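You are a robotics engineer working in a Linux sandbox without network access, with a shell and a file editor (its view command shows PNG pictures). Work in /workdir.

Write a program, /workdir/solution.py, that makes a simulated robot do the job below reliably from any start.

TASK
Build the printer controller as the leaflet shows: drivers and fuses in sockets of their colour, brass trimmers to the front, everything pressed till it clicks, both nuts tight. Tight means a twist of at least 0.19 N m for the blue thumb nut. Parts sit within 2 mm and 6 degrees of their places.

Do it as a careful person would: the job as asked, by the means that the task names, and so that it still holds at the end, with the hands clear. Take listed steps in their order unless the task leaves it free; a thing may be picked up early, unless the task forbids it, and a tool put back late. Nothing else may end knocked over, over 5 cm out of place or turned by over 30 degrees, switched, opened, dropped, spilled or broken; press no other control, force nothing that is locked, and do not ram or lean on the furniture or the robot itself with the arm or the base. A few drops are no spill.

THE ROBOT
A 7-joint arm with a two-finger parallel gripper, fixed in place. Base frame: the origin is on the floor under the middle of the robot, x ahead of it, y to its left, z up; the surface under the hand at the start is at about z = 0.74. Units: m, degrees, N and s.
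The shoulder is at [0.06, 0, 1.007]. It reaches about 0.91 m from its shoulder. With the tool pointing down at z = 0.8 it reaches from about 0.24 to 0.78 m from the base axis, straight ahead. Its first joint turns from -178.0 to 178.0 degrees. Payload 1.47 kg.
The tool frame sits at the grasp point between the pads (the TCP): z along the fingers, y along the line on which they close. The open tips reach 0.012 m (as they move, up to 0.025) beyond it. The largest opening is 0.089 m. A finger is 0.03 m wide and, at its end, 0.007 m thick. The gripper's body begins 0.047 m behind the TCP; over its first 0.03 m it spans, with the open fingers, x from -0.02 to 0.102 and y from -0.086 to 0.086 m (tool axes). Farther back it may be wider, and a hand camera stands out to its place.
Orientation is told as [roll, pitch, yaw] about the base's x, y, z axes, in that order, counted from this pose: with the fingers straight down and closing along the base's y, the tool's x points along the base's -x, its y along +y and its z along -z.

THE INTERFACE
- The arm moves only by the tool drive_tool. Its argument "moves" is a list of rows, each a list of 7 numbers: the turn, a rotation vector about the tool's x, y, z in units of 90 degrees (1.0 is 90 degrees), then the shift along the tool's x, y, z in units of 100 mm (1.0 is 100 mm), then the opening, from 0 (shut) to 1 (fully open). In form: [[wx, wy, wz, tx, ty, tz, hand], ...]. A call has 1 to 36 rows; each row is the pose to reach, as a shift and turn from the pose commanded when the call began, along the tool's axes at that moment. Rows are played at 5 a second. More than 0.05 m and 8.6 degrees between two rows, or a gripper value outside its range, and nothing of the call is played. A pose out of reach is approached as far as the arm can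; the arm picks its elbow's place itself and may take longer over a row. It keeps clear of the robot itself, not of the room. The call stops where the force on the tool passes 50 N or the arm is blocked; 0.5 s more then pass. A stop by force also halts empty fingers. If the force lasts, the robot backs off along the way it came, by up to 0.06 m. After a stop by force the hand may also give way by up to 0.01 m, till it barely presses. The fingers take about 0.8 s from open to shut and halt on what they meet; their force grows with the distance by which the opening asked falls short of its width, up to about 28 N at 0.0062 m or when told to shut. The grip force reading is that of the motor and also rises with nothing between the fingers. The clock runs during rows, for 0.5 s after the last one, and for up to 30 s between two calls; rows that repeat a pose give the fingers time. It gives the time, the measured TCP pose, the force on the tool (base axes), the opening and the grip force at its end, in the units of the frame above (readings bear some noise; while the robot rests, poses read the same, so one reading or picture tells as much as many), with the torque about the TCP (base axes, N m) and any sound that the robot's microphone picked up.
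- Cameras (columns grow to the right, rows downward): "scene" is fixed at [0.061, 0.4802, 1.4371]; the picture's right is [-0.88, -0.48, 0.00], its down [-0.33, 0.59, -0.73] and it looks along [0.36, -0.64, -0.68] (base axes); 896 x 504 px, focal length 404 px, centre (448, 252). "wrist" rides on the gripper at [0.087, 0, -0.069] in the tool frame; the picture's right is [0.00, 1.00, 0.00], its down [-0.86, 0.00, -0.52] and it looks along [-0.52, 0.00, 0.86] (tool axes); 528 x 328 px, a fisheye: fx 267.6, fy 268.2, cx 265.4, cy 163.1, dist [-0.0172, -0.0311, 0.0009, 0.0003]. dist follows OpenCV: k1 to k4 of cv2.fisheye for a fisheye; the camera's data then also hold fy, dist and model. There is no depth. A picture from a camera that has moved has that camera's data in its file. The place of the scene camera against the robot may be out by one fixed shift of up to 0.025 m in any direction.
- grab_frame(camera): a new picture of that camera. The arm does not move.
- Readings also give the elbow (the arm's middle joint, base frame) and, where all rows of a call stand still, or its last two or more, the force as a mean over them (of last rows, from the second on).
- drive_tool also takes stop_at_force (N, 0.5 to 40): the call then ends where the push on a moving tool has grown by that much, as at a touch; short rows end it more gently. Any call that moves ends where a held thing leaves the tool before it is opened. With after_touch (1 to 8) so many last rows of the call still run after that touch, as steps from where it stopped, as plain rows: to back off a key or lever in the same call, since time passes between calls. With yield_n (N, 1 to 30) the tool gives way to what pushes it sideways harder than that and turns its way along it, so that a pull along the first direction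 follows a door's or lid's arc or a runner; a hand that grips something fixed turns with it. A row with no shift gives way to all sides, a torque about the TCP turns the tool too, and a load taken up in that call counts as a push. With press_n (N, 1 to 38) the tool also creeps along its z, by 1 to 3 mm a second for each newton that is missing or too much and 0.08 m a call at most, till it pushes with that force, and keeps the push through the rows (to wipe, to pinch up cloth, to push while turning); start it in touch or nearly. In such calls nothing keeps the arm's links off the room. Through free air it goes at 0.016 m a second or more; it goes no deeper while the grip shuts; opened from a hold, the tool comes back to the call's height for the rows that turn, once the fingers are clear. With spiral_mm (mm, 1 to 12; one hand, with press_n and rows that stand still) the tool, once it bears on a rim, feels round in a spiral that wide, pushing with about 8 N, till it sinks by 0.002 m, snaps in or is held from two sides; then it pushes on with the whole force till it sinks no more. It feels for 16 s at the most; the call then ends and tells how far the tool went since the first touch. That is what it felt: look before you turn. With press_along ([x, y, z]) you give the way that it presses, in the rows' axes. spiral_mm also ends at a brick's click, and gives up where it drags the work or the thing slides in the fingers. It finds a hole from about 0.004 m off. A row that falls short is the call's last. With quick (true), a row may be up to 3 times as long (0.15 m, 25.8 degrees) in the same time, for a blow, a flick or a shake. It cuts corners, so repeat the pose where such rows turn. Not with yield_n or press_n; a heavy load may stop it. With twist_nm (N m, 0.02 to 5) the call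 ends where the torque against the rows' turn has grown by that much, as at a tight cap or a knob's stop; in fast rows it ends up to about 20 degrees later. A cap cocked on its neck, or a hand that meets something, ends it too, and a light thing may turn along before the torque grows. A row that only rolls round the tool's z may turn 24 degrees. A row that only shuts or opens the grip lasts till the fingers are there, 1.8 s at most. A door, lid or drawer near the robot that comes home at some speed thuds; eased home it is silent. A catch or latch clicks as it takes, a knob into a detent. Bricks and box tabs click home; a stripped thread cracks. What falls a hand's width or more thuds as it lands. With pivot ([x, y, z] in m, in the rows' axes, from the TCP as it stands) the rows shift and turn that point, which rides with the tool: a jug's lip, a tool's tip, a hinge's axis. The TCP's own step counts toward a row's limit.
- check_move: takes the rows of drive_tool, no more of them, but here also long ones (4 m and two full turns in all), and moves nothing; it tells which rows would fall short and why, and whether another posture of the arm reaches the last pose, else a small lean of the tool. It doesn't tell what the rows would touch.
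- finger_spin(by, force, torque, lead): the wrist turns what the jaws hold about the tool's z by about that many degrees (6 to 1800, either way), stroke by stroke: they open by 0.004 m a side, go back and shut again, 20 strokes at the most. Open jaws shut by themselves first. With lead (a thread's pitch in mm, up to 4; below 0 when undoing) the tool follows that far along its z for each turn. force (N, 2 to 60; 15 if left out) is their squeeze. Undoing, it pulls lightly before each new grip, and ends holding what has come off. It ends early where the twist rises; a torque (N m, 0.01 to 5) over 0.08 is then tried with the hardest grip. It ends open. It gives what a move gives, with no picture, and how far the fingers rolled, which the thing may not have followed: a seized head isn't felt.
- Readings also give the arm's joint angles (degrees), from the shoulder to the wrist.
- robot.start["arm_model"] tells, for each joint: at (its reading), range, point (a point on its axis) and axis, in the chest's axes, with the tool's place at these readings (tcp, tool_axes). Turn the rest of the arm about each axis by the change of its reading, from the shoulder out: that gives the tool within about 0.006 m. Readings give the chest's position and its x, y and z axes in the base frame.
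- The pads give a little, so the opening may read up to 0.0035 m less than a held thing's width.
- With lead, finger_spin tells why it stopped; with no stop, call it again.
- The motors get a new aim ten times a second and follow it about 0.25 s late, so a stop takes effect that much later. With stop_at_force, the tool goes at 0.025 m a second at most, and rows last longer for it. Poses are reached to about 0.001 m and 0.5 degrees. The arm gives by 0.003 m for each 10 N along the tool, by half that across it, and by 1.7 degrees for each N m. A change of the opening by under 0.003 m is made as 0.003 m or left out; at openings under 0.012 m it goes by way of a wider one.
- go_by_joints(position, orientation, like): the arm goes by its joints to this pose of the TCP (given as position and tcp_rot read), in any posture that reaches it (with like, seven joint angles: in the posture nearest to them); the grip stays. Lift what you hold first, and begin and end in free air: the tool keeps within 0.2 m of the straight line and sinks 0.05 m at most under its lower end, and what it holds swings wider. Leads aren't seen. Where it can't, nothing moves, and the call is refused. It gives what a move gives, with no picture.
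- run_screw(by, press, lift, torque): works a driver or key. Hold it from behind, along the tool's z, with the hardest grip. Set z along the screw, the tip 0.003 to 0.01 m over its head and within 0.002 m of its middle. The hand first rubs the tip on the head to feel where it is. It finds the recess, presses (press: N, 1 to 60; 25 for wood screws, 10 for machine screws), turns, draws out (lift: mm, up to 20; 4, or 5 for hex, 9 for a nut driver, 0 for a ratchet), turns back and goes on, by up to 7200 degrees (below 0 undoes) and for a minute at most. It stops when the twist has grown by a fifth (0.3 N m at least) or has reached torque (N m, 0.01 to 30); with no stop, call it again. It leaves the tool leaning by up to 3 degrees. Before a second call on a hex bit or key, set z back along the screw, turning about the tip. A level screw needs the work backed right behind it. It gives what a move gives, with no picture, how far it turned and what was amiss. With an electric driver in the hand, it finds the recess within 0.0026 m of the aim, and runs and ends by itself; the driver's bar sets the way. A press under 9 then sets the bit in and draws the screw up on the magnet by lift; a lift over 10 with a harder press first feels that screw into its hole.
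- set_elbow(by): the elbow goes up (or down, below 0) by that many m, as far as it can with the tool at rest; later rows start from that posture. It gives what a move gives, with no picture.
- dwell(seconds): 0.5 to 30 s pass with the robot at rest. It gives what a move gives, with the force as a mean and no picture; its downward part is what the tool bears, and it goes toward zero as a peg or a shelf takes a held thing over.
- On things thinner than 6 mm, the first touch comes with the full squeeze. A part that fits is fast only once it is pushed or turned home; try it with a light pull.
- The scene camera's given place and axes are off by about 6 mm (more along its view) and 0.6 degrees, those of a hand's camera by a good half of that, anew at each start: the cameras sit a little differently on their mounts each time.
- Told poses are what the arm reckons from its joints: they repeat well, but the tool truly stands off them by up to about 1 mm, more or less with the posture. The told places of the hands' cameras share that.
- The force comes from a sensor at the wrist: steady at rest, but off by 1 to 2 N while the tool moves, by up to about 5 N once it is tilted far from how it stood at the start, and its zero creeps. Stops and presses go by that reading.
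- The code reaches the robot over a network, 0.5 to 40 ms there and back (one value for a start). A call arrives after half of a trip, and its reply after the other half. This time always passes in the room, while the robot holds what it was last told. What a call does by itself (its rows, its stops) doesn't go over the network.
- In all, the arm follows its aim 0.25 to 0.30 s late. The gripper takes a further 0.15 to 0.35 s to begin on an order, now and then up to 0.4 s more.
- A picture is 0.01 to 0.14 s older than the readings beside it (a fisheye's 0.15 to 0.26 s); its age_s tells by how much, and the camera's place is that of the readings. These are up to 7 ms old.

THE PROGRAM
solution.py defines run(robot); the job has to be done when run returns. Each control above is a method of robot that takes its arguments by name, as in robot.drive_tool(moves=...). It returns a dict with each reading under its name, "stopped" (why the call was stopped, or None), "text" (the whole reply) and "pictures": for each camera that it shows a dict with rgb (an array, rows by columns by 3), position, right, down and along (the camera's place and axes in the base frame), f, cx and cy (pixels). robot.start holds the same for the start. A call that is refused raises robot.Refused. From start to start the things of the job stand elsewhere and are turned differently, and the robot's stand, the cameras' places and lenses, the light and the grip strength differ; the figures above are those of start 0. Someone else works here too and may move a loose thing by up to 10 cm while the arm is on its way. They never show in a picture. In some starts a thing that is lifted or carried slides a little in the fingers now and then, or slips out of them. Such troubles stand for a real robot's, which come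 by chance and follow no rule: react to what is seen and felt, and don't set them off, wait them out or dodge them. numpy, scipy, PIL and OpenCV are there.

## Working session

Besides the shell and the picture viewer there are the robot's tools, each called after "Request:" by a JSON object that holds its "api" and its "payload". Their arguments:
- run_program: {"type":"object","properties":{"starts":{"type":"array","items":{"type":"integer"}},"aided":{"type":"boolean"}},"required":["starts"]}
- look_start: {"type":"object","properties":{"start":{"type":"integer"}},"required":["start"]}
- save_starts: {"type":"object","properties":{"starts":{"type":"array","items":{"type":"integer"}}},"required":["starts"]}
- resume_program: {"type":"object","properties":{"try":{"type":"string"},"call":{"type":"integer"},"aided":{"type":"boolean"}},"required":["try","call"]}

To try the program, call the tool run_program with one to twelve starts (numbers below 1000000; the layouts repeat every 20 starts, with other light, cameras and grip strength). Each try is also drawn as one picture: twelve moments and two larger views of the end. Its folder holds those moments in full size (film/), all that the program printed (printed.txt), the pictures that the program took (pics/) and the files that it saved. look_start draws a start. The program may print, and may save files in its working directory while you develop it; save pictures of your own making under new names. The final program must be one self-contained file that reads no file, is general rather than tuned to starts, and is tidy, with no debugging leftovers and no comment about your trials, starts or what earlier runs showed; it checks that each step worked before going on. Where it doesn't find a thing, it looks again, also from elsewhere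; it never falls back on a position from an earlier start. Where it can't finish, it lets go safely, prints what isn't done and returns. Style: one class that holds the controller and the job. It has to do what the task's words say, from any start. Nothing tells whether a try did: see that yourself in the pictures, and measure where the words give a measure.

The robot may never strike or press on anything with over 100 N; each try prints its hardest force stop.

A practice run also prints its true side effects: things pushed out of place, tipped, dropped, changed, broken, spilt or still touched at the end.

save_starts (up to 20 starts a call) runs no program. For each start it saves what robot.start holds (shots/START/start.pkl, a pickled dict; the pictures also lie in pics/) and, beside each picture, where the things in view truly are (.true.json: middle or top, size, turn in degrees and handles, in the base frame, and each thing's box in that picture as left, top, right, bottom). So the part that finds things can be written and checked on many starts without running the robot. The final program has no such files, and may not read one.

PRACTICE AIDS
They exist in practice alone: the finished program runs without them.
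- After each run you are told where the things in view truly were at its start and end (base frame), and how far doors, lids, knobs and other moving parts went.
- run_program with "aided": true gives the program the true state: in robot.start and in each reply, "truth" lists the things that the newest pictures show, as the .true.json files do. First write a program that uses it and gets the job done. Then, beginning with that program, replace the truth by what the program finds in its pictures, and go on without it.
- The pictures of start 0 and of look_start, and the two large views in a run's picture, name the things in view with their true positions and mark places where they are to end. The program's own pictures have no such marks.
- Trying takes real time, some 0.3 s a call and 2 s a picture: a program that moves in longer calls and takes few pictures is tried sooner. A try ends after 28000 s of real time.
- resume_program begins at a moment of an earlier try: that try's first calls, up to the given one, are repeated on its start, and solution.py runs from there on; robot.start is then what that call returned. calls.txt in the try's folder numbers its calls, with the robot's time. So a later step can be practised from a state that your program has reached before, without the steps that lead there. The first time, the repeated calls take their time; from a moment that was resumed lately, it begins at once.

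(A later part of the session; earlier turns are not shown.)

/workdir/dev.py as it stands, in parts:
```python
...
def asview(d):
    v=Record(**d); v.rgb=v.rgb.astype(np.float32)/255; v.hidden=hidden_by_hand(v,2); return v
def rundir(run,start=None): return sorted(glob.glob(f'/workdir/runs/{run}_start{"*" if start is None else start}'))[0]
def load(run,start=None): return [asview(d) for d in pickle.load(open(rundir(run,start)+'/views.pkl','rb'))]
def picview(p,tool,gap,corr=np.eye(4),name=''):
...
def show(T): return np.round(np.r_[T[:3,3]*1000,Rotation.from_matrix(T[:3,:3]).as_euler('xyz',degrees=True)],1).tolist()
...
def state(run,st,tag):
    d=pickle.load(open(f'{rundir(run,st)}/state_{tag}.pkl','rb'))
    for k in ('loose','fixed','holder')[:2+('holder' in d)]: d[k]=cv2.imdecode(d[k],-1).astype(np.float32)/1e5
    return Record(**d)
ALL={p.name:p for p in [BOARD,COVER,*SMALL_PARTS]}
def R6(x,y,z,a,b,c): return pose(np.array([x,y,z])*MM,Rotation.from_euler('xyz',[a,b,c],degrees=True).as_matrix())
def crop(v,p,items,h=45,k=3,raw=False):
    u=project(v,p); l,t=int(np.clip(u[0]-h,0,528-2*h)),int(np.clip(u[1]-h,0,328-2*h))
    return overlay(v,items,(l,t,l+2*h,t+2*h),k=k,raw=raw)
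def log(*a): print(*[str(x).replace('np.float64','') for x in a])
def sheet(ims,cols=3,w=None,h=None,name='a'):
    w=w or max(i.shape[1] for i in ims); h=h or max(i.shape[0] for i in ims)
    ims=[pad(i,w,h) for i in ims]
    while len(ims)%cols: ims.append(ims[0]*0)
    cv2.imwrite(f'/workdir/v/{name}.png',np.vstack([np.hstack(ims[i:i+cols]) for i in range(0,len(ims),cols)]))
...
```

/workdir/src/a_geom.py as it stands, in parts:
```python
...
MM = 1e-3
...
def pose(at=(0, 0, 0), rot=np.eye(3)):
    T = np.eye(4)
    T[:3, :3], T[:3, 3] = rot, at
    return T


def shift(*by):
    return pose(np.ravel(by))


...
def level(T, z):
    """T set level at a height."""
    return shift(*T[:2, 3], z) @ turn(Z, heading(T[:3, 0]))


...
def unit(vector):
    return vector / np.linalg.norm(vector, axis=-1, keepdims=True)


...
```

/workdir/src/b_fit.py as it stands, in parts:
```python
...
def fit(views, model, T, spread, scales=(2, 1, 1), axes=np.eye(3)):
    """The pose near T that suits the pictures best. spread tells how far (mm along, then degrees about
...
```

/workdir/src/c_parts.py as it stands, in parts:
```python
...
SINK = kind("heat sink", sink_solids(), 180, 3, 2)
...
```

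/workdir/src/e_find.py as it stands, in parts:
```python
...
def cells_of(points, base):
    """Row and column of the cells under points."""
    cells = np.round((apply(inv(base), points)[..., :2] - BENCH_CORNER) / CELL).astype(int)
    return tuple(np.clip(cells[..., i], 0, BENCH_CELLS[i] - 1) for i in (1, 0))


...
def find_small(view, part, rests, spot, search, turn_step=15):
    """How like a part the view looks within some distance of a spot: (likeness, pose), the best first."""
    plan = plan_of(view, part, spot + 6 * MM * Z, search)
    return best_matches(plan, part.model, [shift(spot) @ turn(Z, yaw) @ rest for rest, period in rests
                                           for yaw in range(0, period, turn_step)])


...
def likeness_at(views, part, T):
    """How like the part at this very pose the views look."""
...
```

```bash
cd /workdir && cat > t.py <<'EOF'
from dev import *
import re
num = r'-?\d+\.?\d*(?:e-?\d+)?'
S=[]
for f in sorted(glob.glob('runs/03[68]_start*/log.txt')):
    V=None
    for l in open(f):
        if l.startswith('# inspect heat sink (['): T=R6(*list(map(float, re.findall(num, l)))[:6])
        if l.startswith('# grip'): name=l.split('[')[0]
        m=re.match(r'\d+ picture (\d+) look_again',l)
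        if m and 'sink' in name and T[2,2]>0.99:
            V=V or pickle.load(open(f.replace('log.txt','views.pkl'),'rb'))
            d=V[int(m[1])]
            near=[t for t in d['truth'] if isinstance(t,dict) and 'sink' in t['name'] and np.linalg.norm(np.array(t['centre'][:2])-T[:2,3])<0.005]
            if near: S.append((f[5:17],d,T,near[0]['centre']))
pickle.dump(S,open('/tmp/H.pkl','wb'))
ims=[]
for name,d,T,c in S:
    v=asview(d); T=level(T,0.74); toward=unit(v.tool[:3,0]*(1,1,0))
    rs=[fit([v],SINK.model,shift(toward*s*MM)@T,(2,2,0.05,0.05,0.05,4)) for s in (0,-1.5,1.5)]
    offs=[(r.pose[:3,3]-T[:3,3])@toward/MM for r in rs]
    best=int(np.argmax([r.gain for r in rs]))
    if abs(offs[best])>1.0:
        print(name,'fins',round(abs(toward@T[:3,0]),1),'truth',round((np.array(c)-T[:3,3])@toward/MM,1),[(round(o,1),round(r.score,2),round(r.gain,2)) for o,r in zip(offs,rs)])
        if len(ims)<12: ims+= [crop(v,T[:3,3]+0.006*Z,[(SINK.model,T)],h=34,k=4,raw=True),crop(v,T[:3,3]+0.006*Z,[(SINK.model,rs[best].pose)],h=34,k=4)]
print(len(S)); sheet(ims,4)
EOF
python3 t.py | sed 's/np.float64//g'
```

```text
036_start102 fins 1.0 truth -0.2 [((1.6), (0.46), (1.11)), ((1.6), (0.45), (1.07)), ((1.6), (0.45), (1.08))]
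036_start109 fins 1.0 truth 0.6 [((0.3), (0.51), (0.94)), ((-1.4), (0.52), (0.95)), ((0.5), (0.25), (0.47))]
036_start113 fins 0.0 truth 0.3 [((1.2), (0.86), (2.16)), ((1.1), (0.86), (2.17)), ((1.2), (0.85), (2.15))]
036_start114 fins 1.0 truth -0.8 [((-5.9), (0.12), (0.39)), ((1.5), (0.68), (2.19)), ((1.5), (0.69), (2.22))]
036_start116 fins 1.0 truth 0.5 [((0.4), (0.63), (3.96)), ((-1.1), (0.63), (3.96)), ((2.0), (0.52), (3.26))]
036_start117 fins 1.0 truth 0.0 [((-1.1), (0.59), (2.04)), ((-1.1), (0.59), (2.03)), ((8.0), (0.11), (0.24))]
036_start117 fins 1.0 truth 0.2 [((0.2), (0.25), (1.09)), ((-1.8), (0.63), (2.74)), ((1.3), (0.59), (2.57))]
036_start117 fins 1.0 truth 0.4 [((-1.1), (0.94), (37.94)), ((-1.1), (0.93), (37.5)), ((2.0), (0.53), (20.7))]
038_start121 fins 1.0 truth -0.0 [((1.3), (0.62), (1.68)), ((1.2), (0.62), (1.66)), ((1.3), (0.63), (1.7))]
038_start121 fins 0.0 truth -0.1 [((1.3), (0.48), (0.24)), ((0.8), (0.46), (0.24)), ((1.4), (0.48), (0.25))]
038_start124 fins 0.0 truth -0.5 [((1.3), (0.73), (1.89)), ((-0.9), (0.71), (1.82)), ((1.5), (0.73), (1.87))]
038_start128 fins 1.0 truth 0.0 [((2.9), (0.38), (2.4)), ((-1.7), (0.58), (3.82)), ((1.4), (0.64), (4.19))]
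038_start128 fins 1.0 truth 0.5 [((0.2), (0.62), (3.73)), ((-1.4), (0.65), (3.9)), ((0.2), (0.62), (3.73))]
038_start135 fins 1.0 truth -0.1 [((-1.2), (0.84), (3.4)), ((-1.2), (0.85), (3.45)), ((-1.2), (0.87), (3.51))]
038_start135 fins 1.0 truth -0.3 [((1.3), (0.62), (0.85)), ((-1.8), (0.54), (0.73)), ((1.3), (0.62), (0.84))]
038_start135 fins 1.0 truth 0.3 [((1.5), (0.59), (0.73)), ((-3.7), (0.09), (0.12)), ((1.5), (0.59), (0.73))]
038_start139 fins 1.0 truth 0.5 [((0.5), (0.73), (2.68)), ((-1.1), (0.74), (2.72)), ((0.5), (0.74), (2.72))]
038_start149 fins 0.0 truth -0.4 [((0.9), (0.83), (3.69)), ((0.8), (0.82), (3.66)), ((1.0), (0.83), (3.71))]
038_start149 fins 1.0 truth 0.1 [((0.4), (0.67), (3.9)), ((-1.2), (0.7), (4.06)), ((0.4), (0.68), (3.95))]
038_start157 fins 1.0 truth 0.2 [((0.3), (0.68), (4.97)), ((-1.3), (0.7), (5.12)), ((0.3), (0.68), (4.96))]
137
```

View /workdir/v/a.png

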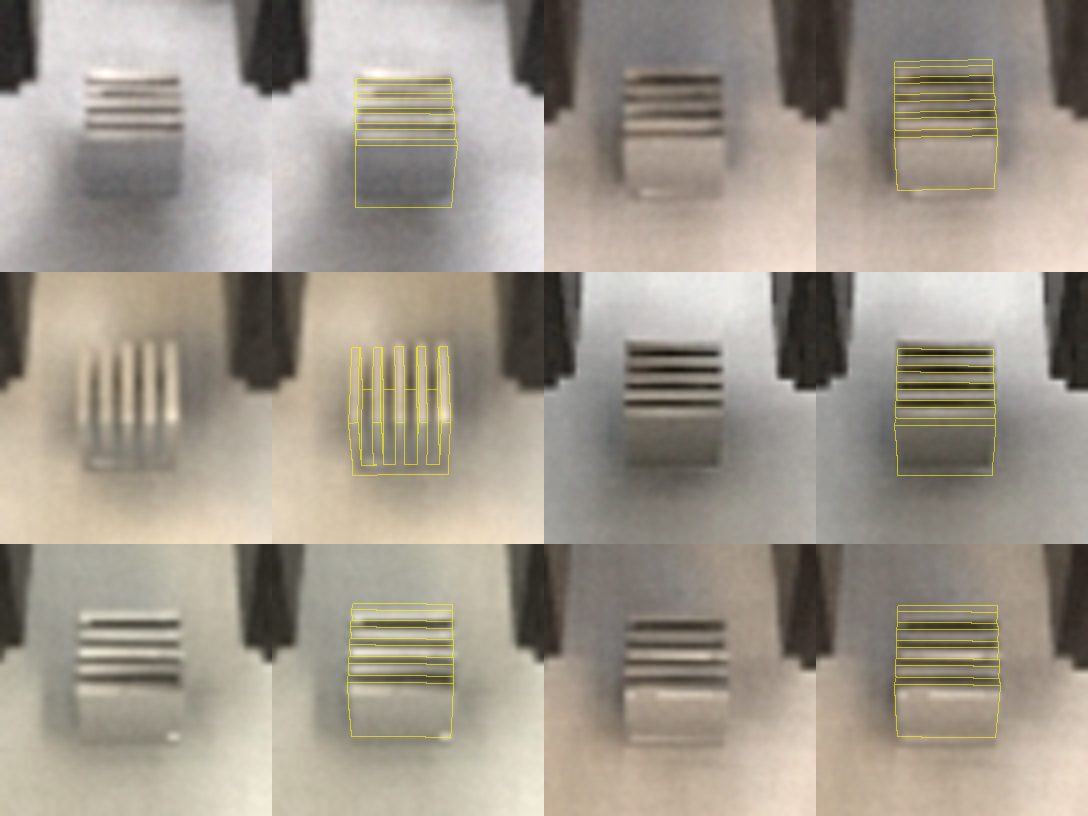

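```bash
cd /workdir && grep -n "picture\|^# inspect\|put down" runs/038_start132/log.txt | grep -A4 "put down \[379.8" | cut -c1-120; cat > t.py <<'EOF'
from dev import *
import re
V=load('038',132); s=state('038',132,5)
L=open(rundir('038',132)+'/log.txt').read().split('put down [379.8')[1]
n=[int(x) for x in re.findall(r'picture (\d+)',L)[:2]]
vs=[V[i] for i in n]; part=ALL['blue driver']
mid=np.array([.3798,.1871,.74]); print(s.untouched[cells_of(mid,s.base)])
ims=[]
for rest in part.rests+part.falls:
    ms=sorted((m for v in vs for m in find_small(v,part,[rest],mid,18*MM,10)),key=lambda m:-m[0])
    r=fit(vs,part.model,ms[0][1],(2,2,3,10,10,6))
    print(round(ms[0][0],2),show(ms[0][1]),show(r.pose),round(r.score,2),round(likeness_at(vs,part,r.pose),2))
    if len(ims)<4: ims+=[crop(v,mid,[(part.model,r.pose)],h=34,k=4) for v in vs]
sheet(ims,4)
EOF
python3 t.py
```

```text
415:# put down [379.8, 187.1, 751.7, -180.0, 0.0, -60.0] cost -706 touch -0.4
419:658 picture 97 close_views<inspect<_logged_inspect
422:664 picture 98 close_views<inspect<_logged_inspect
423:# inspect blue driver ([380.1, 186.6, 735.9, -1.0, 1.1, 119.9], (0.46), 0.34, True)
430:672 picture 99 close_views<inspect<_logged_inspect
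True
0.44 [379.8, 187.1, 740.0, 0.0, 0.0, 120.0] [380.4, 186.6, 735.9, -2.5, 2.2, 119.7] 0.46 0.34
0.93 [380.4, 186.5, 751.7, -180.0, 0.0, 120.0] [379.6, 186.5, 751.5, 176.7, 0.9, 119.8] 0.85 0.92
0.66 [386.9, 170.1, 747.6, -60.0, -90.0, 0.0] [387.6, 170.5, 745.2, 109.7, -84.8, -170.0] 0.42 0.51
0.66 [386.9, 170.1, 747.6, -120.0, 90.0, 0.0] [387.6, 170.6, 745.3, -98.7, 82.8, 20.3] 0.42 0.5
0.52 [366.4, 174.0, 750.2, 90.0, 0.0, 120.0] [366.4, 175.3, 752.2, 92.1, -7.8, 120.7] 0.16 0.4
0.48 [380.6, 189.9, 750.2, -90.0, 0.0, -170.0] [379.7, 189.5, 750.8, -87.6, 1.1, -165.9] 0.07 0.21<sys>:0: UserWarning: Gimbal lock detected. Setting third angle to zero since it is not possible to uniquely determine all angles.
```

```bash
cd /workdir && f() { ./nt 038 $1 "" 150 | grep -v "^ranked\|^in hand\|^slant touch" | grep -B$3 -A$4 "$2" | head -$5; echo ======; }; f 123 "finger met" 4 8 14; f 135 "board it slipped" 3 16 22; f 135 "finger met" 10 8 20;  f 157 "white driver it is no" 3 5 10; f 139 "red fuse it is no" 4 6 12
```

```text
 truth [-15.1 -33.4 27.2] 135.0 0
grip heat sink [-0.1 14.9 -13.4 -0.0 -24.0 90.0] cost 1200 800 w 13.0 gap 18.0 share 0.56 skew 0 -13 
hover [365.1 517.0 751.4 163.4 2.3 69.7] 0.44 'off' [0.5 -0.1]
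short 5.5
TROUBLE heat sink a finger met something
inspect heat sink [371.6 514.0 747.3 -150.3 -77.1 132.5] 0.39 0.58 True
 truth NOT FOUND [-31.1 -37.5 27.2] 135.0 0
inspect heat sink [583.3 187.9 749.9 95.2 3.6 -44.3] 0.22 0.25 True
 truth NOT FOUND [35.5 172.7 0.2] -67.0 0
inspect heat sink [272.0 239.1 740.1 0.3 -1.9 4.1] 0.82 0.87 True
grip heat sink [8.5 8.5 28.3 180.0 0.0 45.0] cost 1285 885 w 18.4 gap 23.4 share 0.67 skew 45 0 
hover [271.7 239.0 740.0 -0.0 -0.0 4.2] 0.75 'off' [0.1 0.1]
short 0.6
======
hover [180.8 461.1 751.9 -0.0 0.0 -39.9] 0.68 'off' [-0.2 0.1]
short 0.3
truth in hand [-0.5 0.2 0.1] tilt 0 yaw 0
TROUBLE board it slipped out of the fingers
inspect board [351.7 457.8 752.3 -0.6 -0.0 -45.3] 0.75
tips touch [0.8 -0.4 1.2]
pushed [0.9 -0.4 -0.2] True
==== checkpoint 1 call 329 real 462 sim 135
inspect red driver [433.4 254.4 739.9 -1.1 0.1 2.5] 0.82 0.91 True
grip red driver [0.0 0.0 30.9 180.0 0.0 0.0] cost 777 777 w 20.3 gap 30.3 share 0.39 skew 0 -15 direct
hover [433.9 254.8 740.0 -0.0 0.0 2.2] 0.83 'off' [0.6 0.2]
short 0.0
truth in hand [0.5 0. 0.3] tilt 0 yaw 0
touched [0.3 -0. 4.5] seat yaw in tool 0
offered [0.5 -0.2 1.5]
pressed [0.7 -0.7 0.3] True
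==== checkpoint 2 call 369 real 513 sim 159
inspect green driver [309.6 399.9 740.0 -0.1 -0.4 -62.5] 0.83 0.91 True
grip green driver [0.0 0.0 30.9 180.0 0.0 180.0] cost 777 777 w 20.3 gap 30.3 share 0.39 skew 0 -15 direct
hover [309.7 399.9 740.0 -0.0 -0.0 -62.4] 0.85 'off' [0.1 -0.1]
======
grip heat sink [0.0 -4.0 28.3 180.0 0.0 90.0] cost 185 185 w 13.0 gap 18.0 share 0.67 skew 0 -13 direct
hover [88.6 452.0 740.0 0.0 -0.0 74.0] 0.61 'off' [-0.3 0.5]
short -0.7
TROUBLE heat sink it slipped out of the fingers
stray heat sink [-170. 32. 7.] 0.25
inspect heat sink [249.4 598.7 739.9 -0.8 0.0 22.8] 0.79 0.76 True
 truth stray [[-0. 16.8 33. ] -180 0 [-34. 16.6 33. ] 0 0 [33.9 17. 33. ] -180 0 [-67.9 16.5 33. ] -1 0 [-171.9 26.5 6. ] 68 0] found [-172.2 25.9 5.8
grip heat sink [-0.0 -0.0 28.3 180.0 0.0 0.0] cost 178 178 w 13.0 gap 23.0 share 0.67 skew 0 -13 direct
hover [249.5 599.0 740.0 -0.0 -0.0 22.9] 0.91 'off' [0.1 0.2]
short 7.8
TROUBLE heat sink a finger met something
stray heat sink [-168. 32. 7.] 0.36
inspect heat sink [249.7 598.9 739.9 -0.0 -1.1 22.4] 0.85 0.77 True
 truth stray [[-0. 16.8 33. ] -180 0 [-34. 16.6 33. ] 0 0 [33.9 17. 33. ] -180 0 [-67.9 16.5 33. ] -1 0 [-171.9 26.5 6. ] 68 0] found [-172. 26. 5.7]
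grip heat sink [0.0 0.0 28.3 180.0 0.0 0.0] cost 298 298 w 13.0 gap 18.0 share 0.67 skew 0 -13 direct
hover [249.4 599.0 739.9 0.0 -0.0 22.4] 0.9 'off' [-0.2 0.3]
short 0.2
truth in hand [-0.2 0.3 0.3] tilt 0 yaw 0
touched [-0. -0.3 1.3] seat yaw in tool 0
======
inspect white driver [345.1 345.7 739.8 -0.5 0.1 -63.7] 0.91 0.94 True
grip white driver [0.0 0.0 30.9 180.0 0.0 90.0] cost 777 777 w 15.2 gap 25.2 share 0.39 skew 0 -20 direct
hover [344.1 342.9 740.0 -0.0 0.0 -63.7] 0.11 'off' [-1. -2.8]
TROUBLE white driver it is no longer where it was
inspect white driver [319.9 361.4 740.0 -0.0 -0.1 -22.1] 0.04 0.05 True
 truth NOT FOUND [-7.2 52.2 0.1] -73.0 0
inspect white driver [341.1 338.8 739.3 0.1 -0.1 179.9] 0.04 0.03 True
 truth NOT FOUND [-7.2 52.2 0.1] -73.0 0
inspect white driver [208.9 532.4 746.7 -144.4 -86.4 10.2] 0.5 0.56 True
======
inspect red fuse [275.9 492.1 743.1 86.5 12.6 -60.2] 0.57 0.89 True
 truth [-0.7 -0.3 1.3] -61.0 87
grip red fuse [-1.2 22.7 9.4 -94.0 -29.9 -165.4] cost 1673 573 w 24.9 gap 34.9 share 0.59 skew 30 4 
hover [276.1 491.8 743.1 86.5 12.6 -60.2] 0.19 'off' [0.2 -0.3]
TROUBLE red fuse it is no longer where it was
inspect red fuse [275.3 492.0 742.9 81.5 12.7 -60.2] 0.42 0.87 True
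 truth [-0.3 -0.1 0.7] -61.0 87
grip red fuse [2.0 25.7 10.0 -90.0 0.0 -168.0] cost 2492 1392 w 19.0 gap 24.0 share 0.33 skew 0 -14 
hover [276.1 491.4 742.9 81.5 12.7 -63.5] 0.37 'off' [0.8 -0.6]
short -0.2
put down [349.5 178.0 743.5 81.5 12.7 -136.9] cost -1014 touch -0.8
======
```

```bash
cd /workdir && ./nt 038 125 14 150 | grep -v "^ranked\|^in hand\|^slant touch\|^short" | awk '/checkpoint 17 /{exit} {print}' | head -90; for s in 120 121 123 124 125 146 128 149 132 135 157 139; do echo -n "$s: pops $(grep -c 'heard:.*pop' runs/038_start$s/log.txt) home $(grep -c '^# pushed' runs/038_start$s/log.txt) pecks $(grep -c '^# pecked' runs/038_start$s/log.txt) | "; grep "checkpoint" runs/038_start$s/log.txt | awk '{printf "%d ", $6-p; p=$6}'; echo; done
```

```text
==== checkpoint 14 call 1301 real 1587 sim 629
inspect terminal block [392.0 172.2 745.1 88.4 -1.3 -9.8] 0.77 0.81 True
 truth [135.9 54. -0.5] 109.0 90
grip terminal block [0.0 20.7 30.7 180.0 30.0 90.0] cost 194 194 w 21.0 gap 31.0 share 0 skew 0 0 slanted 
hover [392.2 172.3 745.5 90.0 -0.0 -10.7] 0.95 'off' [0.1 -0. ]
put down [418.6 -100.3 740.0 -0.0 -0.2 -105.0] cost -1026 touch 2.8
inspect terminal block [416.6 -100.4 739.9 -1.1 0.9 74.2] 0.73 0.81 True
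grip terminal block [-0.0 0.0 36.2 180.0 0.0 0.0] cost 0 0 w 11.0 gap 21.0 share 0.67 skew 0 -21 direct
hover [416.7 -100.0 740.0 -0.0 0.0 74.2] 0.75 'off' [0.3 -0. ]
truth in hand [-0. 0.1 0. ] tilt 1 yaw 179
TROUBLE terminal block it slipped out of the fingers
stray terminal block [-74. -16. 29.] 0.78
tumbled [-84.3 -15.9 24.8 -85.8 -86.4 -100.2] 0.3 0.57 True
 truth stray [[-140.5 52.5 5. ] -161 90] found [-73.8 -17. 24.9]
grip terminal block [22.3 -0.5 10.5 0.0 -90.0 0.0] cost 533 133 w 11.0 gap 16.0 share 0.59 skew 0 -13 
hover [457.3 159.5 764.8 -85.8 -86.4 170.3] 0.06 'off' [-0.1 -0.5]
TROUBLE terminal block a finger met something
stray terminal block [-74. -16. 31.] 0.74
tumbled [-73.8 -16.4 14.7 -3.4 0.7 179.5] 0.53 0.58 True
 truth stray [[-140.5 52.5 5. ] -161 90] found [-73.9 -17. 25.2]
grip terminal block [0.0 0.0 36.2 180.0 0.0 0.0] cost 400 0 w 11.0 gap 21.0 share 0.67 skew 0 -21 
hover [456.5 149.0 754.7 -3.4 0.7 90.4] 0.58 'off' [-0.4 -0.4]
put down [380.8 23.0 740.3 -3.4 0.7 0.0] cost -1053 touch -0.6
inspect terminal block [381.3 23.3 740.2 -0.9 0.5 179.1] 0.79 0.77 True
 truth [145. 192.9 -5.5] 109.0 90
grip terminal block [0.0 0.0 36.3 180.0 0.0 90.0] cost 0 0 w 21.0 gap 31.0 share 0.67 skew 0 -11 direct
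hover [381.2 23.4 740.0 -0.0 0.0 179.9] 0.81 'off' [0.2 0.3]
truth in hand [-111.9 -67.3 -37.3] tilt 90 yaw -160
touched [0.3 0.5 8.2] seat yaw in tool 90
offered [0.2 0.6 8.2]
pecked [-0. 0.4 8.1] 0.1
pecked [0.3 -0.8 1.2] 0.2
pecked [0.7 -0.5 1.2] 0.2
pecked [0.4 -0.5 1.3] 0.2
pecked [1.4 -0.7 1.2] 0.2
pecked [0.5 -0.6 1.2] 0.2
pecked [1.1 -0.5 1.3] 0.1
pecked [0.6 -0.4 1.3] -0.2
pecked [0.1 -0.5 1.2] 0.2
pecked [0.3 -0.6 1.3] 0.1
pecked [0.6 -0.1 1.2] 0.2
pressed [0.8 -1. 0.2] True
==== checkpoint 15 call 1587 real 1858 sim 791
inspect terminal block [516.7 213.2 745.3 88.8 0.5 109.0] 0.85 0.81 True
 truth [-0.5 -0.6 -0.5] 109.0 90
grip terminal block [-0.0 20.6 10.5 90.0 -90.0 0.0] cost 445 45 w 21.0 gap 31.0 share 0.83 skew 0 -13 
hover [516.4 213.1 745.5 90.0 0.0 108.9] 0.8 'off' [-0.1 -0.1]
TROUBLE terminal block it slipped out of the fingers
stray terminal block [-48. -80. 7.] 0.98
inspect terminal block [395.9 125.2 760.5 178.8 0.4 52.4] 0.59 0.8 True
 truth [0.1 -0. -0.4] -127.0 180
 truth stray [[-49.2 -77.2 10. ] -37 180] found [-49.2 -77.3 10.4]
grip terminal block [-0.0 0.0 -5.1 0.0 0.0 90.0] cost 400 0 w 21.0 gap 31.0 share 0.83 skew 0 -11 
hover [395.8 125.0 760.9 180.0 0.0 53.1] 0.48 'off' [-0.1 0. ]
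put down [390.7 -64.2 761.0 180.0 0.0 180.0] cost -923 touch 0.2
inspect terminal block [390.2 -63.8 761.0 179.2 -0.1 -0.2] 0.6 0.89 True
 truth [-0.2 -0.1 -0.5] 0.0 180
grip terminal block [0.0 -21.4 -5.2 -0.0 60.0 90.0] cost 0 0 w 21.0 gap 31.0 share 0 skew 0 0 slanted 
hover [390.3 -63.6 761.0 180.0 -0.0 0.4] 0.33 'off' [0.1 0.3]
TROUBLE terminal block it is no longer where it was
inspect terminal block [390.2 -63.9 760.7 -179.3 0.0 179.9] 0.52 0.85 True
 truth [-0.2 -0.1 -0.5] 0.0 180
grip terminal block [-0.0 21.4 -5.2 -0.0 60.0 -90.0] cost 0 0 w 21.0 gap 31.0 share 0 skew 0 0 slanted 
hover [390.2 -64.0 761.0 -180.0 0.0 -179.7] 0.38 'off' [0. -0.2]
put down [390.0 -51.2 745.6 90.0 0.3 -150.0] cost -537 touch 2.7
inspect terminal block [390.9 -51.0 745.8 90.7 0.5 -149.8] 0.85 0.84 True
 truth [-0.6 -0.1 -0.6] 30.0 90
grip terminal block [-0.0 20.7 30.7 180.0 30.0 90.0] cost 0 0 w 21.0 gap 31.0 share 0 skew 0 0 slanted 
hover [390.8 -51.1 745.5 90.0 0.0 -150.1] 0.83 'off' [-0.1 -0.1]
put down [418.6 -100.3 740.0 -0.0 -0.2 -105.0] cost -1026 touch -0.0
inspect terminal block [419.9 -101.2 739.9 -0.7 0.1 75.3] 0.8 0.82 True
grip terminal block [0.0 -0.0 36.2 180.0 0.0 0.0] cost 0 0 w 11.0 gap 21.0 share 0.67 skew 0 -21 direct
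hover [419.7 -101.2 740.0 -0.0 0.0 74.6] 0.8 'off' [-0. -0.1]
truth in hand [0.7 0.3 0.4] tilt 0 yaw 0
touched [-0.4 -0. 1.4] seat yaw in tool 0
offered [-0.4 -0.1 1.3]
pressed [0.2 0.1 -0. ] True
==== checkpoint 16 call 1816 real 1989 sim 885
inspect cover [594.8 99.4 750.0 0.3 0.5 -93.2] 0.66
grip cover [-0.0 0.0 17.7 180.0 0.0 0.0] cost 75 75 w 58.2 gap 63.2 share 0.67 skew 0 -30 direct
hover [593.9 97.8 752.1 -0.0 0.5 -93.5] 0.62 'off' [0.1 -2.2]
truth in hand [0.1 -0.1 -3. ] tilt 1 yaw 0
touched [-0.2 0.3 1.5] seat yaw in tool 0
offered [0.2 -0.4 0.6]
pressed [0.2 -0.4 0.6] False
120: pops 3 home 3 pecks 0 | 133 67 83 41 176 48 77 75 38 361 73 
121: pops 1 home 0 pecks 12 | 128 71 37 39 134 36 62 42 268 63 41 63 38 38 42 98 172 66 37 37 42 
123: pops 1 home 2 pecks 3 | 123 60 54 147 39 41 65 74 65 154 36 91 39 37 68 105 101 68 43 41 39 
124: pops 1 home 1 pecks 3 | 128 63 41 56 37 42 67 201 40 85 42 64 77 41 68 106 105 61 42 37 39 
125: pops 1 home 1 pecks 25 | 134 65 42 35 77 42 81 197 39 65 62 231 150 42 39 286 229 67 143 74 38 
146: pops 0 home 0 pecks 14 | 128 68 43 39 38 38 62 59 59 84 38 63 74 141 44 211 104 66 43 42 34 
128: pops 3 home 0 pecks 3 | 128 68 34 39 39 38 60 196 62 104 86 86 40 55 43 110 107 63 39 34 42 
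149: pops 0 home 1 pecks 13 | 134 68 35 39 41 43 65 48 188 88 84 100 38 79 77 100 207 66 38 41 48 
132: pops 0 home 0 pecks 0 | 128 66 150 42 42 42 
135: pops 1 home 2 pecks 14 | 163 166 40 46 72 36 173 63 106 86 78 205 143 62 39 181 114 65 43 36 40 
157: pops 2 home 2 pecks 4 | 128 60 47 51 43 204 62 42 228 42 42 97 53 77 38 106 109 68 
139: pops 0 home 0 pecks 3 | 127 64 48 164 37 42 63 228 59 54 38 109 97 41 38 171 113 68 43 39 37 
```

```bash
cd /workdir && for s in 121 128 120 157; do grep -B3 -A4 "heard:.*pop" runs/038_start$s/log.txt | cut -c1-170; echo; done | head -90; ./nt 038 123 "" 170 | grep -B8 "finger met"
```

```text
231 press<insert 6 16 2 420.8 410.2 786.8 [0.2, -0.1, -45.1] F [-0.2, -0.6, 14.6] g 20.3 q7 -69
232 press<insert 6 26 2 420.7 410.4 785.9 [0.1, -0.1, -45.0] F [-0.4, -0.2, 24.9] g 20.3 q7 -69 heard: snap
# pressed [-0.4 -0.1 -0. ] True
233 press<insert 6 3 2 420.5 410.0 786.1 [0.4, 0.0, -45.0] F [1.1, 1.5, 3.2] g 20.3 q7 -69 heard: pop
234 set_gap<release 3 420.5 410.0 786.2 [0.4, 0.0, -45.0] F [0.2, -0.1, -0.5] g 28.7 q7 -69 heard: snap
235 follow<lift 4 419.7 407.9 812.8 [-0.1, -0.2, -45.0] F [0.3, 0.1, -0.5] g 28.7 q7 -71
# ==== checkpoint 2 call 236 real 238 sim 97
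# ranked green driver 0.97 [376.9, 232.6]

225 press<insert 6 16 2 243.5 516.9 787.0 [-0.4, -0.2, 134.9] F [-0.1, -1.4, 14.0] g 20.4 q7 112
226 press<insert 6 26 2 243.4 516.7 786.1 [-0.1, 0.0, 134.8] F [-0.1, -1.0, 25.1] g 20.4 q7 112 heard: snap
# pressed [ 0.2 -0.2  0.1] True
227 press<insert 6 3 2 243.2 516.2 786.3 [-0.6, 0.2, 134.9] F [1.7, 1.8, 4.2] g 20.4 q7 112 heard: pop
228 set_gap<release 3 243.2 516.2 786.3 [-0.6, 0.2, 134.9] F [0.1, 0.3, -0.6] g 30.0 q7 112 heard: snap
229 follow<lift 4 242.2 513.6 812.5 [-0.1, 0.2, 134.9] F [0.2, 0.4, -0.7] g 30.0 q7 112
# ==== checkpoint 2 call 230 real 242 sim 92
# ranked green driver 1.07 [262.8, 326.3]
--
264 press<insert 6 16 2 267.8 492.5 787.1 [-0.6, -0.5, 134.9] F [-1.0, -1.2, 14.7] g 20.4 q7 111
265 press<insert 6 26 2 267.7 492.5 786.4 [-0.2, -0.3, 134.8] F [-0.4, -1.3, 24.4] g 20.4 q7 111 heard: snap
# pressed [-0.1 -0.1  0.4] True
266 press<insert 6 3 2 267.6 491.8 786.3 [-0.6, -0.5, 134.9] F [-0.4, 0.8, 4.8] g 20.4 q7 111 heard: pop
267 set_gap<release 3 267.6 491.8 786.4 [-0.6, -0.5, 134.9] F [-0.4, 0.2, -0.3] g 30.0 q7 111 heard: snap
268 follow<lift 4 267.1 489.9 812.8 [-0.2, -0.5, 134.9] F [-0.1, 0.0, -0.7] g 30.0 q7 111
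# ==== checkpoint 3 call 269 real 286 sim 115
# ranked purple driver 1.06 [344.3, 285.3]
--
303 press<insert 6 16 2 291.5 469.0 787.0 [-0.7, -0.1, 135.1] F [-1.1, -1.1, 14.4] g 20.4 q7 111
304 press<insert 6 26 2 291.5 468.9 786.5 [-0.1, 0.1, 134.9] F [-0.6, -1.7, 24.2] g 20.4 q7 112 heard: snap
# pressed [-0.2 -0.   0.5] True
305 press<insert 6 3 2 291.4 468.4 786.6 [-0.2, 0.0, 134.9] F [1.1, 1.8, 3.9] g 20.4 q7 112 heard: pop
306 set_gap<release 3 291.4 468.4 786.6 [-0.3, 0.0, 134.9] F [-0.2, 0.0, -1.1] g 30.0 q7 112 heard: snap
307 follow<lift 4 289.8 465.8 812.7 [-0.3, 0.0, 134.9] F [-0.2, -0.5, -0.3] g 30.0 q7 111
# ==== checkpoint 4 call 308 real 335 sim 137
# ranked white driver 1.0 [179.8, 333.8]

266 press<insert 6 16 2 437.6 43.3 786.6 [-0.2, 0.2, 180.0] F [-0.9, 1.0, 14.4] g 15.1 q7 9
267 press<insert 6 26 2 436.9 43.0 786.0 [-0.3, 0.4, 179.8] F [-0.8, -1.7, 24.6] g 15.1 q7 9 heard: snap
# pressed [ 0.7 -0.5 -0. ] True
268 press<insert 6 3 2 436.6 42.7 787.1 [-0.3, 0.6, 179.9] F [2.4, -0.5, 3.9] g 15.1 q7 8 heard: pop
269 set_gap<release 3 436.6 42.8 787.2 [-0.3, 0.6, 179.9] F [0.0, -0.2, -0.2] g 24.5 q7 8
270 follow<lift 4 434.3 43.0 814.7 [-0.3, 0.1, 180.0] F [0.2, 0.0, -0.4] g 24.5 q7 4
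272 follow<travel 17 438.8 43.0 806.1 [-0.2, 0.0, -89.7] F [0.4, -0.1, -0.2] g 0.0 q7 -83
274 follow<settle 1 439.9 44.2 802.2 [-0.1, 0.0, -89.8] F [0.2, -0.2, -0.2] g 0.0 q7 -82
--
319 press<insert 6 16 2 437.1 13.4 787.1 [0.4, -0.1, -90.1] F [-2.8, -0.4, 16.2] g 20.4 q7 -87
320 press<insert 6 26 2 437.4 13.2 786.3 [0.1, -0.2, -90.1] F [-0.4, 0.9, 24.3] g 20.4 q7 -87 heard: snap
# pressed [0.3 0.3 0.5] True
321 press<insert 6 3 2 436.9 13.2 786.5 [0.3, -0.1, -90.1] F [0.8, -0.6, 4.9] g 20.4 q7 -87 heard: pop
322 set_gap<release 3 437.0 13.2 786.5 [0.4, -0.1, -90.0] F [0.2, -0.1, -0.3] g 30.0 q7 -87 heard: snap
323 follow<lift 4 435.2 13.6 814.5 [0.4, -0.1, -90.0] F [-0.1, 0.3, -0.2] g 30.0 q7 -87
# ==== checkpoint 3 call 324 real 312 sim 138
# ranked purple driver 0.88 [239.1, -213.7]
--
585 press<insert 6 16 2 437.5 -92.0 787.0 [-0.4, 0.3, 90.2] F [-2.2, 0.8, 16.6] g 20.4 q7 74
586 press<insert 6 26 2 437.3 -91.9 786.4 [-0.2, 0.0, 90.3] F [0.0, -0.7, 24.4] g 20.4 q7 74 heard: snap
# pressed [-0.5  0.   0.3] True
587 press<insert 6 3 2 436.8 -91.4 787.6 [-0.7, 0.2, 90.1] F [4.1, -0.9, 1.9] g 20.4 q7 74 heard: pop
588 set_gap<release 3 434.0 -90.4 785.4 [-0.2, 0.2, 90.1] F [0.7, 0.1, 0.3] g 30.0 q7 75
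589 follow<lift 4 433.7 -90.7 815.6 [-0.3, 0.2, 90.1] F [0.9, 0.0, -0.4] g 30.0 q7 76
591 follow<travel 3 439.7 -93.7 807.0 [0.1, -0.3, 90.1] F [0.7, 0.1, 0.1] g 0.0 q7 74
593 follow<settle 1 439.6 -92.6 801.4 [0.0, 0.2, 90.1] F [0.5, 0.5, 0.0] g 0.0 q7 75

218 press<insert 6 16 2 349.9 481.4 786.7 [0.5, 0.2, -44.9] F [-1.5, -1.9, 15.2] g 20.3 q7 -80
219 press<insert 6 26 2 349.8 481.5 786.2 [0.1, 0.1, -45.1] F [-1.0, -0.9, 24.5] g 20.3 q7 -80 heard: snap
# pressed [0.1 0.1 0.5] True
220 press<insert 6 3 2 349.7 480.8 787.1 [0.4, 0.1, -45.0] F [0.6, 1.1, 4.6] g 20.3 q7 -80 heard: pop
221 set_gap<release 3 349.8 480.8 787.2 [0.4, 0.1, -45.0] F [-0.8, -0.3, -0.3] g 28.9 q7 -80
222 follow<lift 4 348.7 478.6 812.9 [0.4, 0.1, -45.0] F [-0.1, 0.3, -0.1] g 28.9 q7 -79
224 follow<travel 3 350.7 483.5 807.1 [-0.4, 0.0, -44.8] F [-0.8, -0.3, 0.0] g 0.0 q7 -79
226 follow<settle 1 350.8 482.3 800.6 [-0.1, -0.3, -44.8] F [-0.6, 0.0, -0.5] g 0.0 q7 -79
--
270 press<insert 6 16 2 373.4 457.6 786.9 [-0.7, 0.0, 135.0] F [-2.4, -0.9, 14.4] g 20.3 q7 101
271 press<insert 6 26 2 373.7 457.6 786.2 [0.0, 0.0, 134.8] F [-1.1, -0.2, 23.8] g 20.3 q7 101 heard: snap
# pressed [0.  0.1 0.4] True
272 press<insert 6 3 2 373.5 457.2 787.0 [0.1, 0.2, 134.8] F [0.2, 1.5, 4.5] g 20.3 q7 101 heard: pop
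273 set_gap<release 3 373.5 457.2 787.1 [0.1, 0.2, 134.8] F [-1.0, 0.0, -0.1] g 28.9 q7 101
274 follow<lift 4 371.4 454.6 813.2 [0.1, 0.2, 134.8] F [-0.8, 0.1, -0.3] g 28.9 q7 101
276 follow<travel 22 374.5 458.0 812.3 [-0.1, -0.1, -98.9] F [-0.9, 0.1, 0.1] g 0.0 q7 -14
277 follow<travel 10 375.7 459.8 806.7 [-0.3, 0.0, -45.1] F [-0.8, -0.1, 0.0] g 0.0 q7 -63

pressed [0.1 0.5 0.4] True
==== checkpoint 8 call 668 real 689 sim 318
ranked heat sink 0.84 [382.1 520.5]
inspect heat sink [364.6 517.2 751.4 163.4 2.3 68.9] 0.4 0.71 True
 truth [-15.1 -33.4 27.2] 135.0 0
grip heat sink [-0.1 14.9 -13.4 -0.0 -24.0 90.0] cost 1200 800 w 13.0 gap 18.0 share 0.56 skew 0 -13 
hover [365.1 517.0 751.4 163.4 2.3 69.7] 0.44 'off' [0.5 -0.1]
short 5.5
TROUBLE heat sink a finger met something
```

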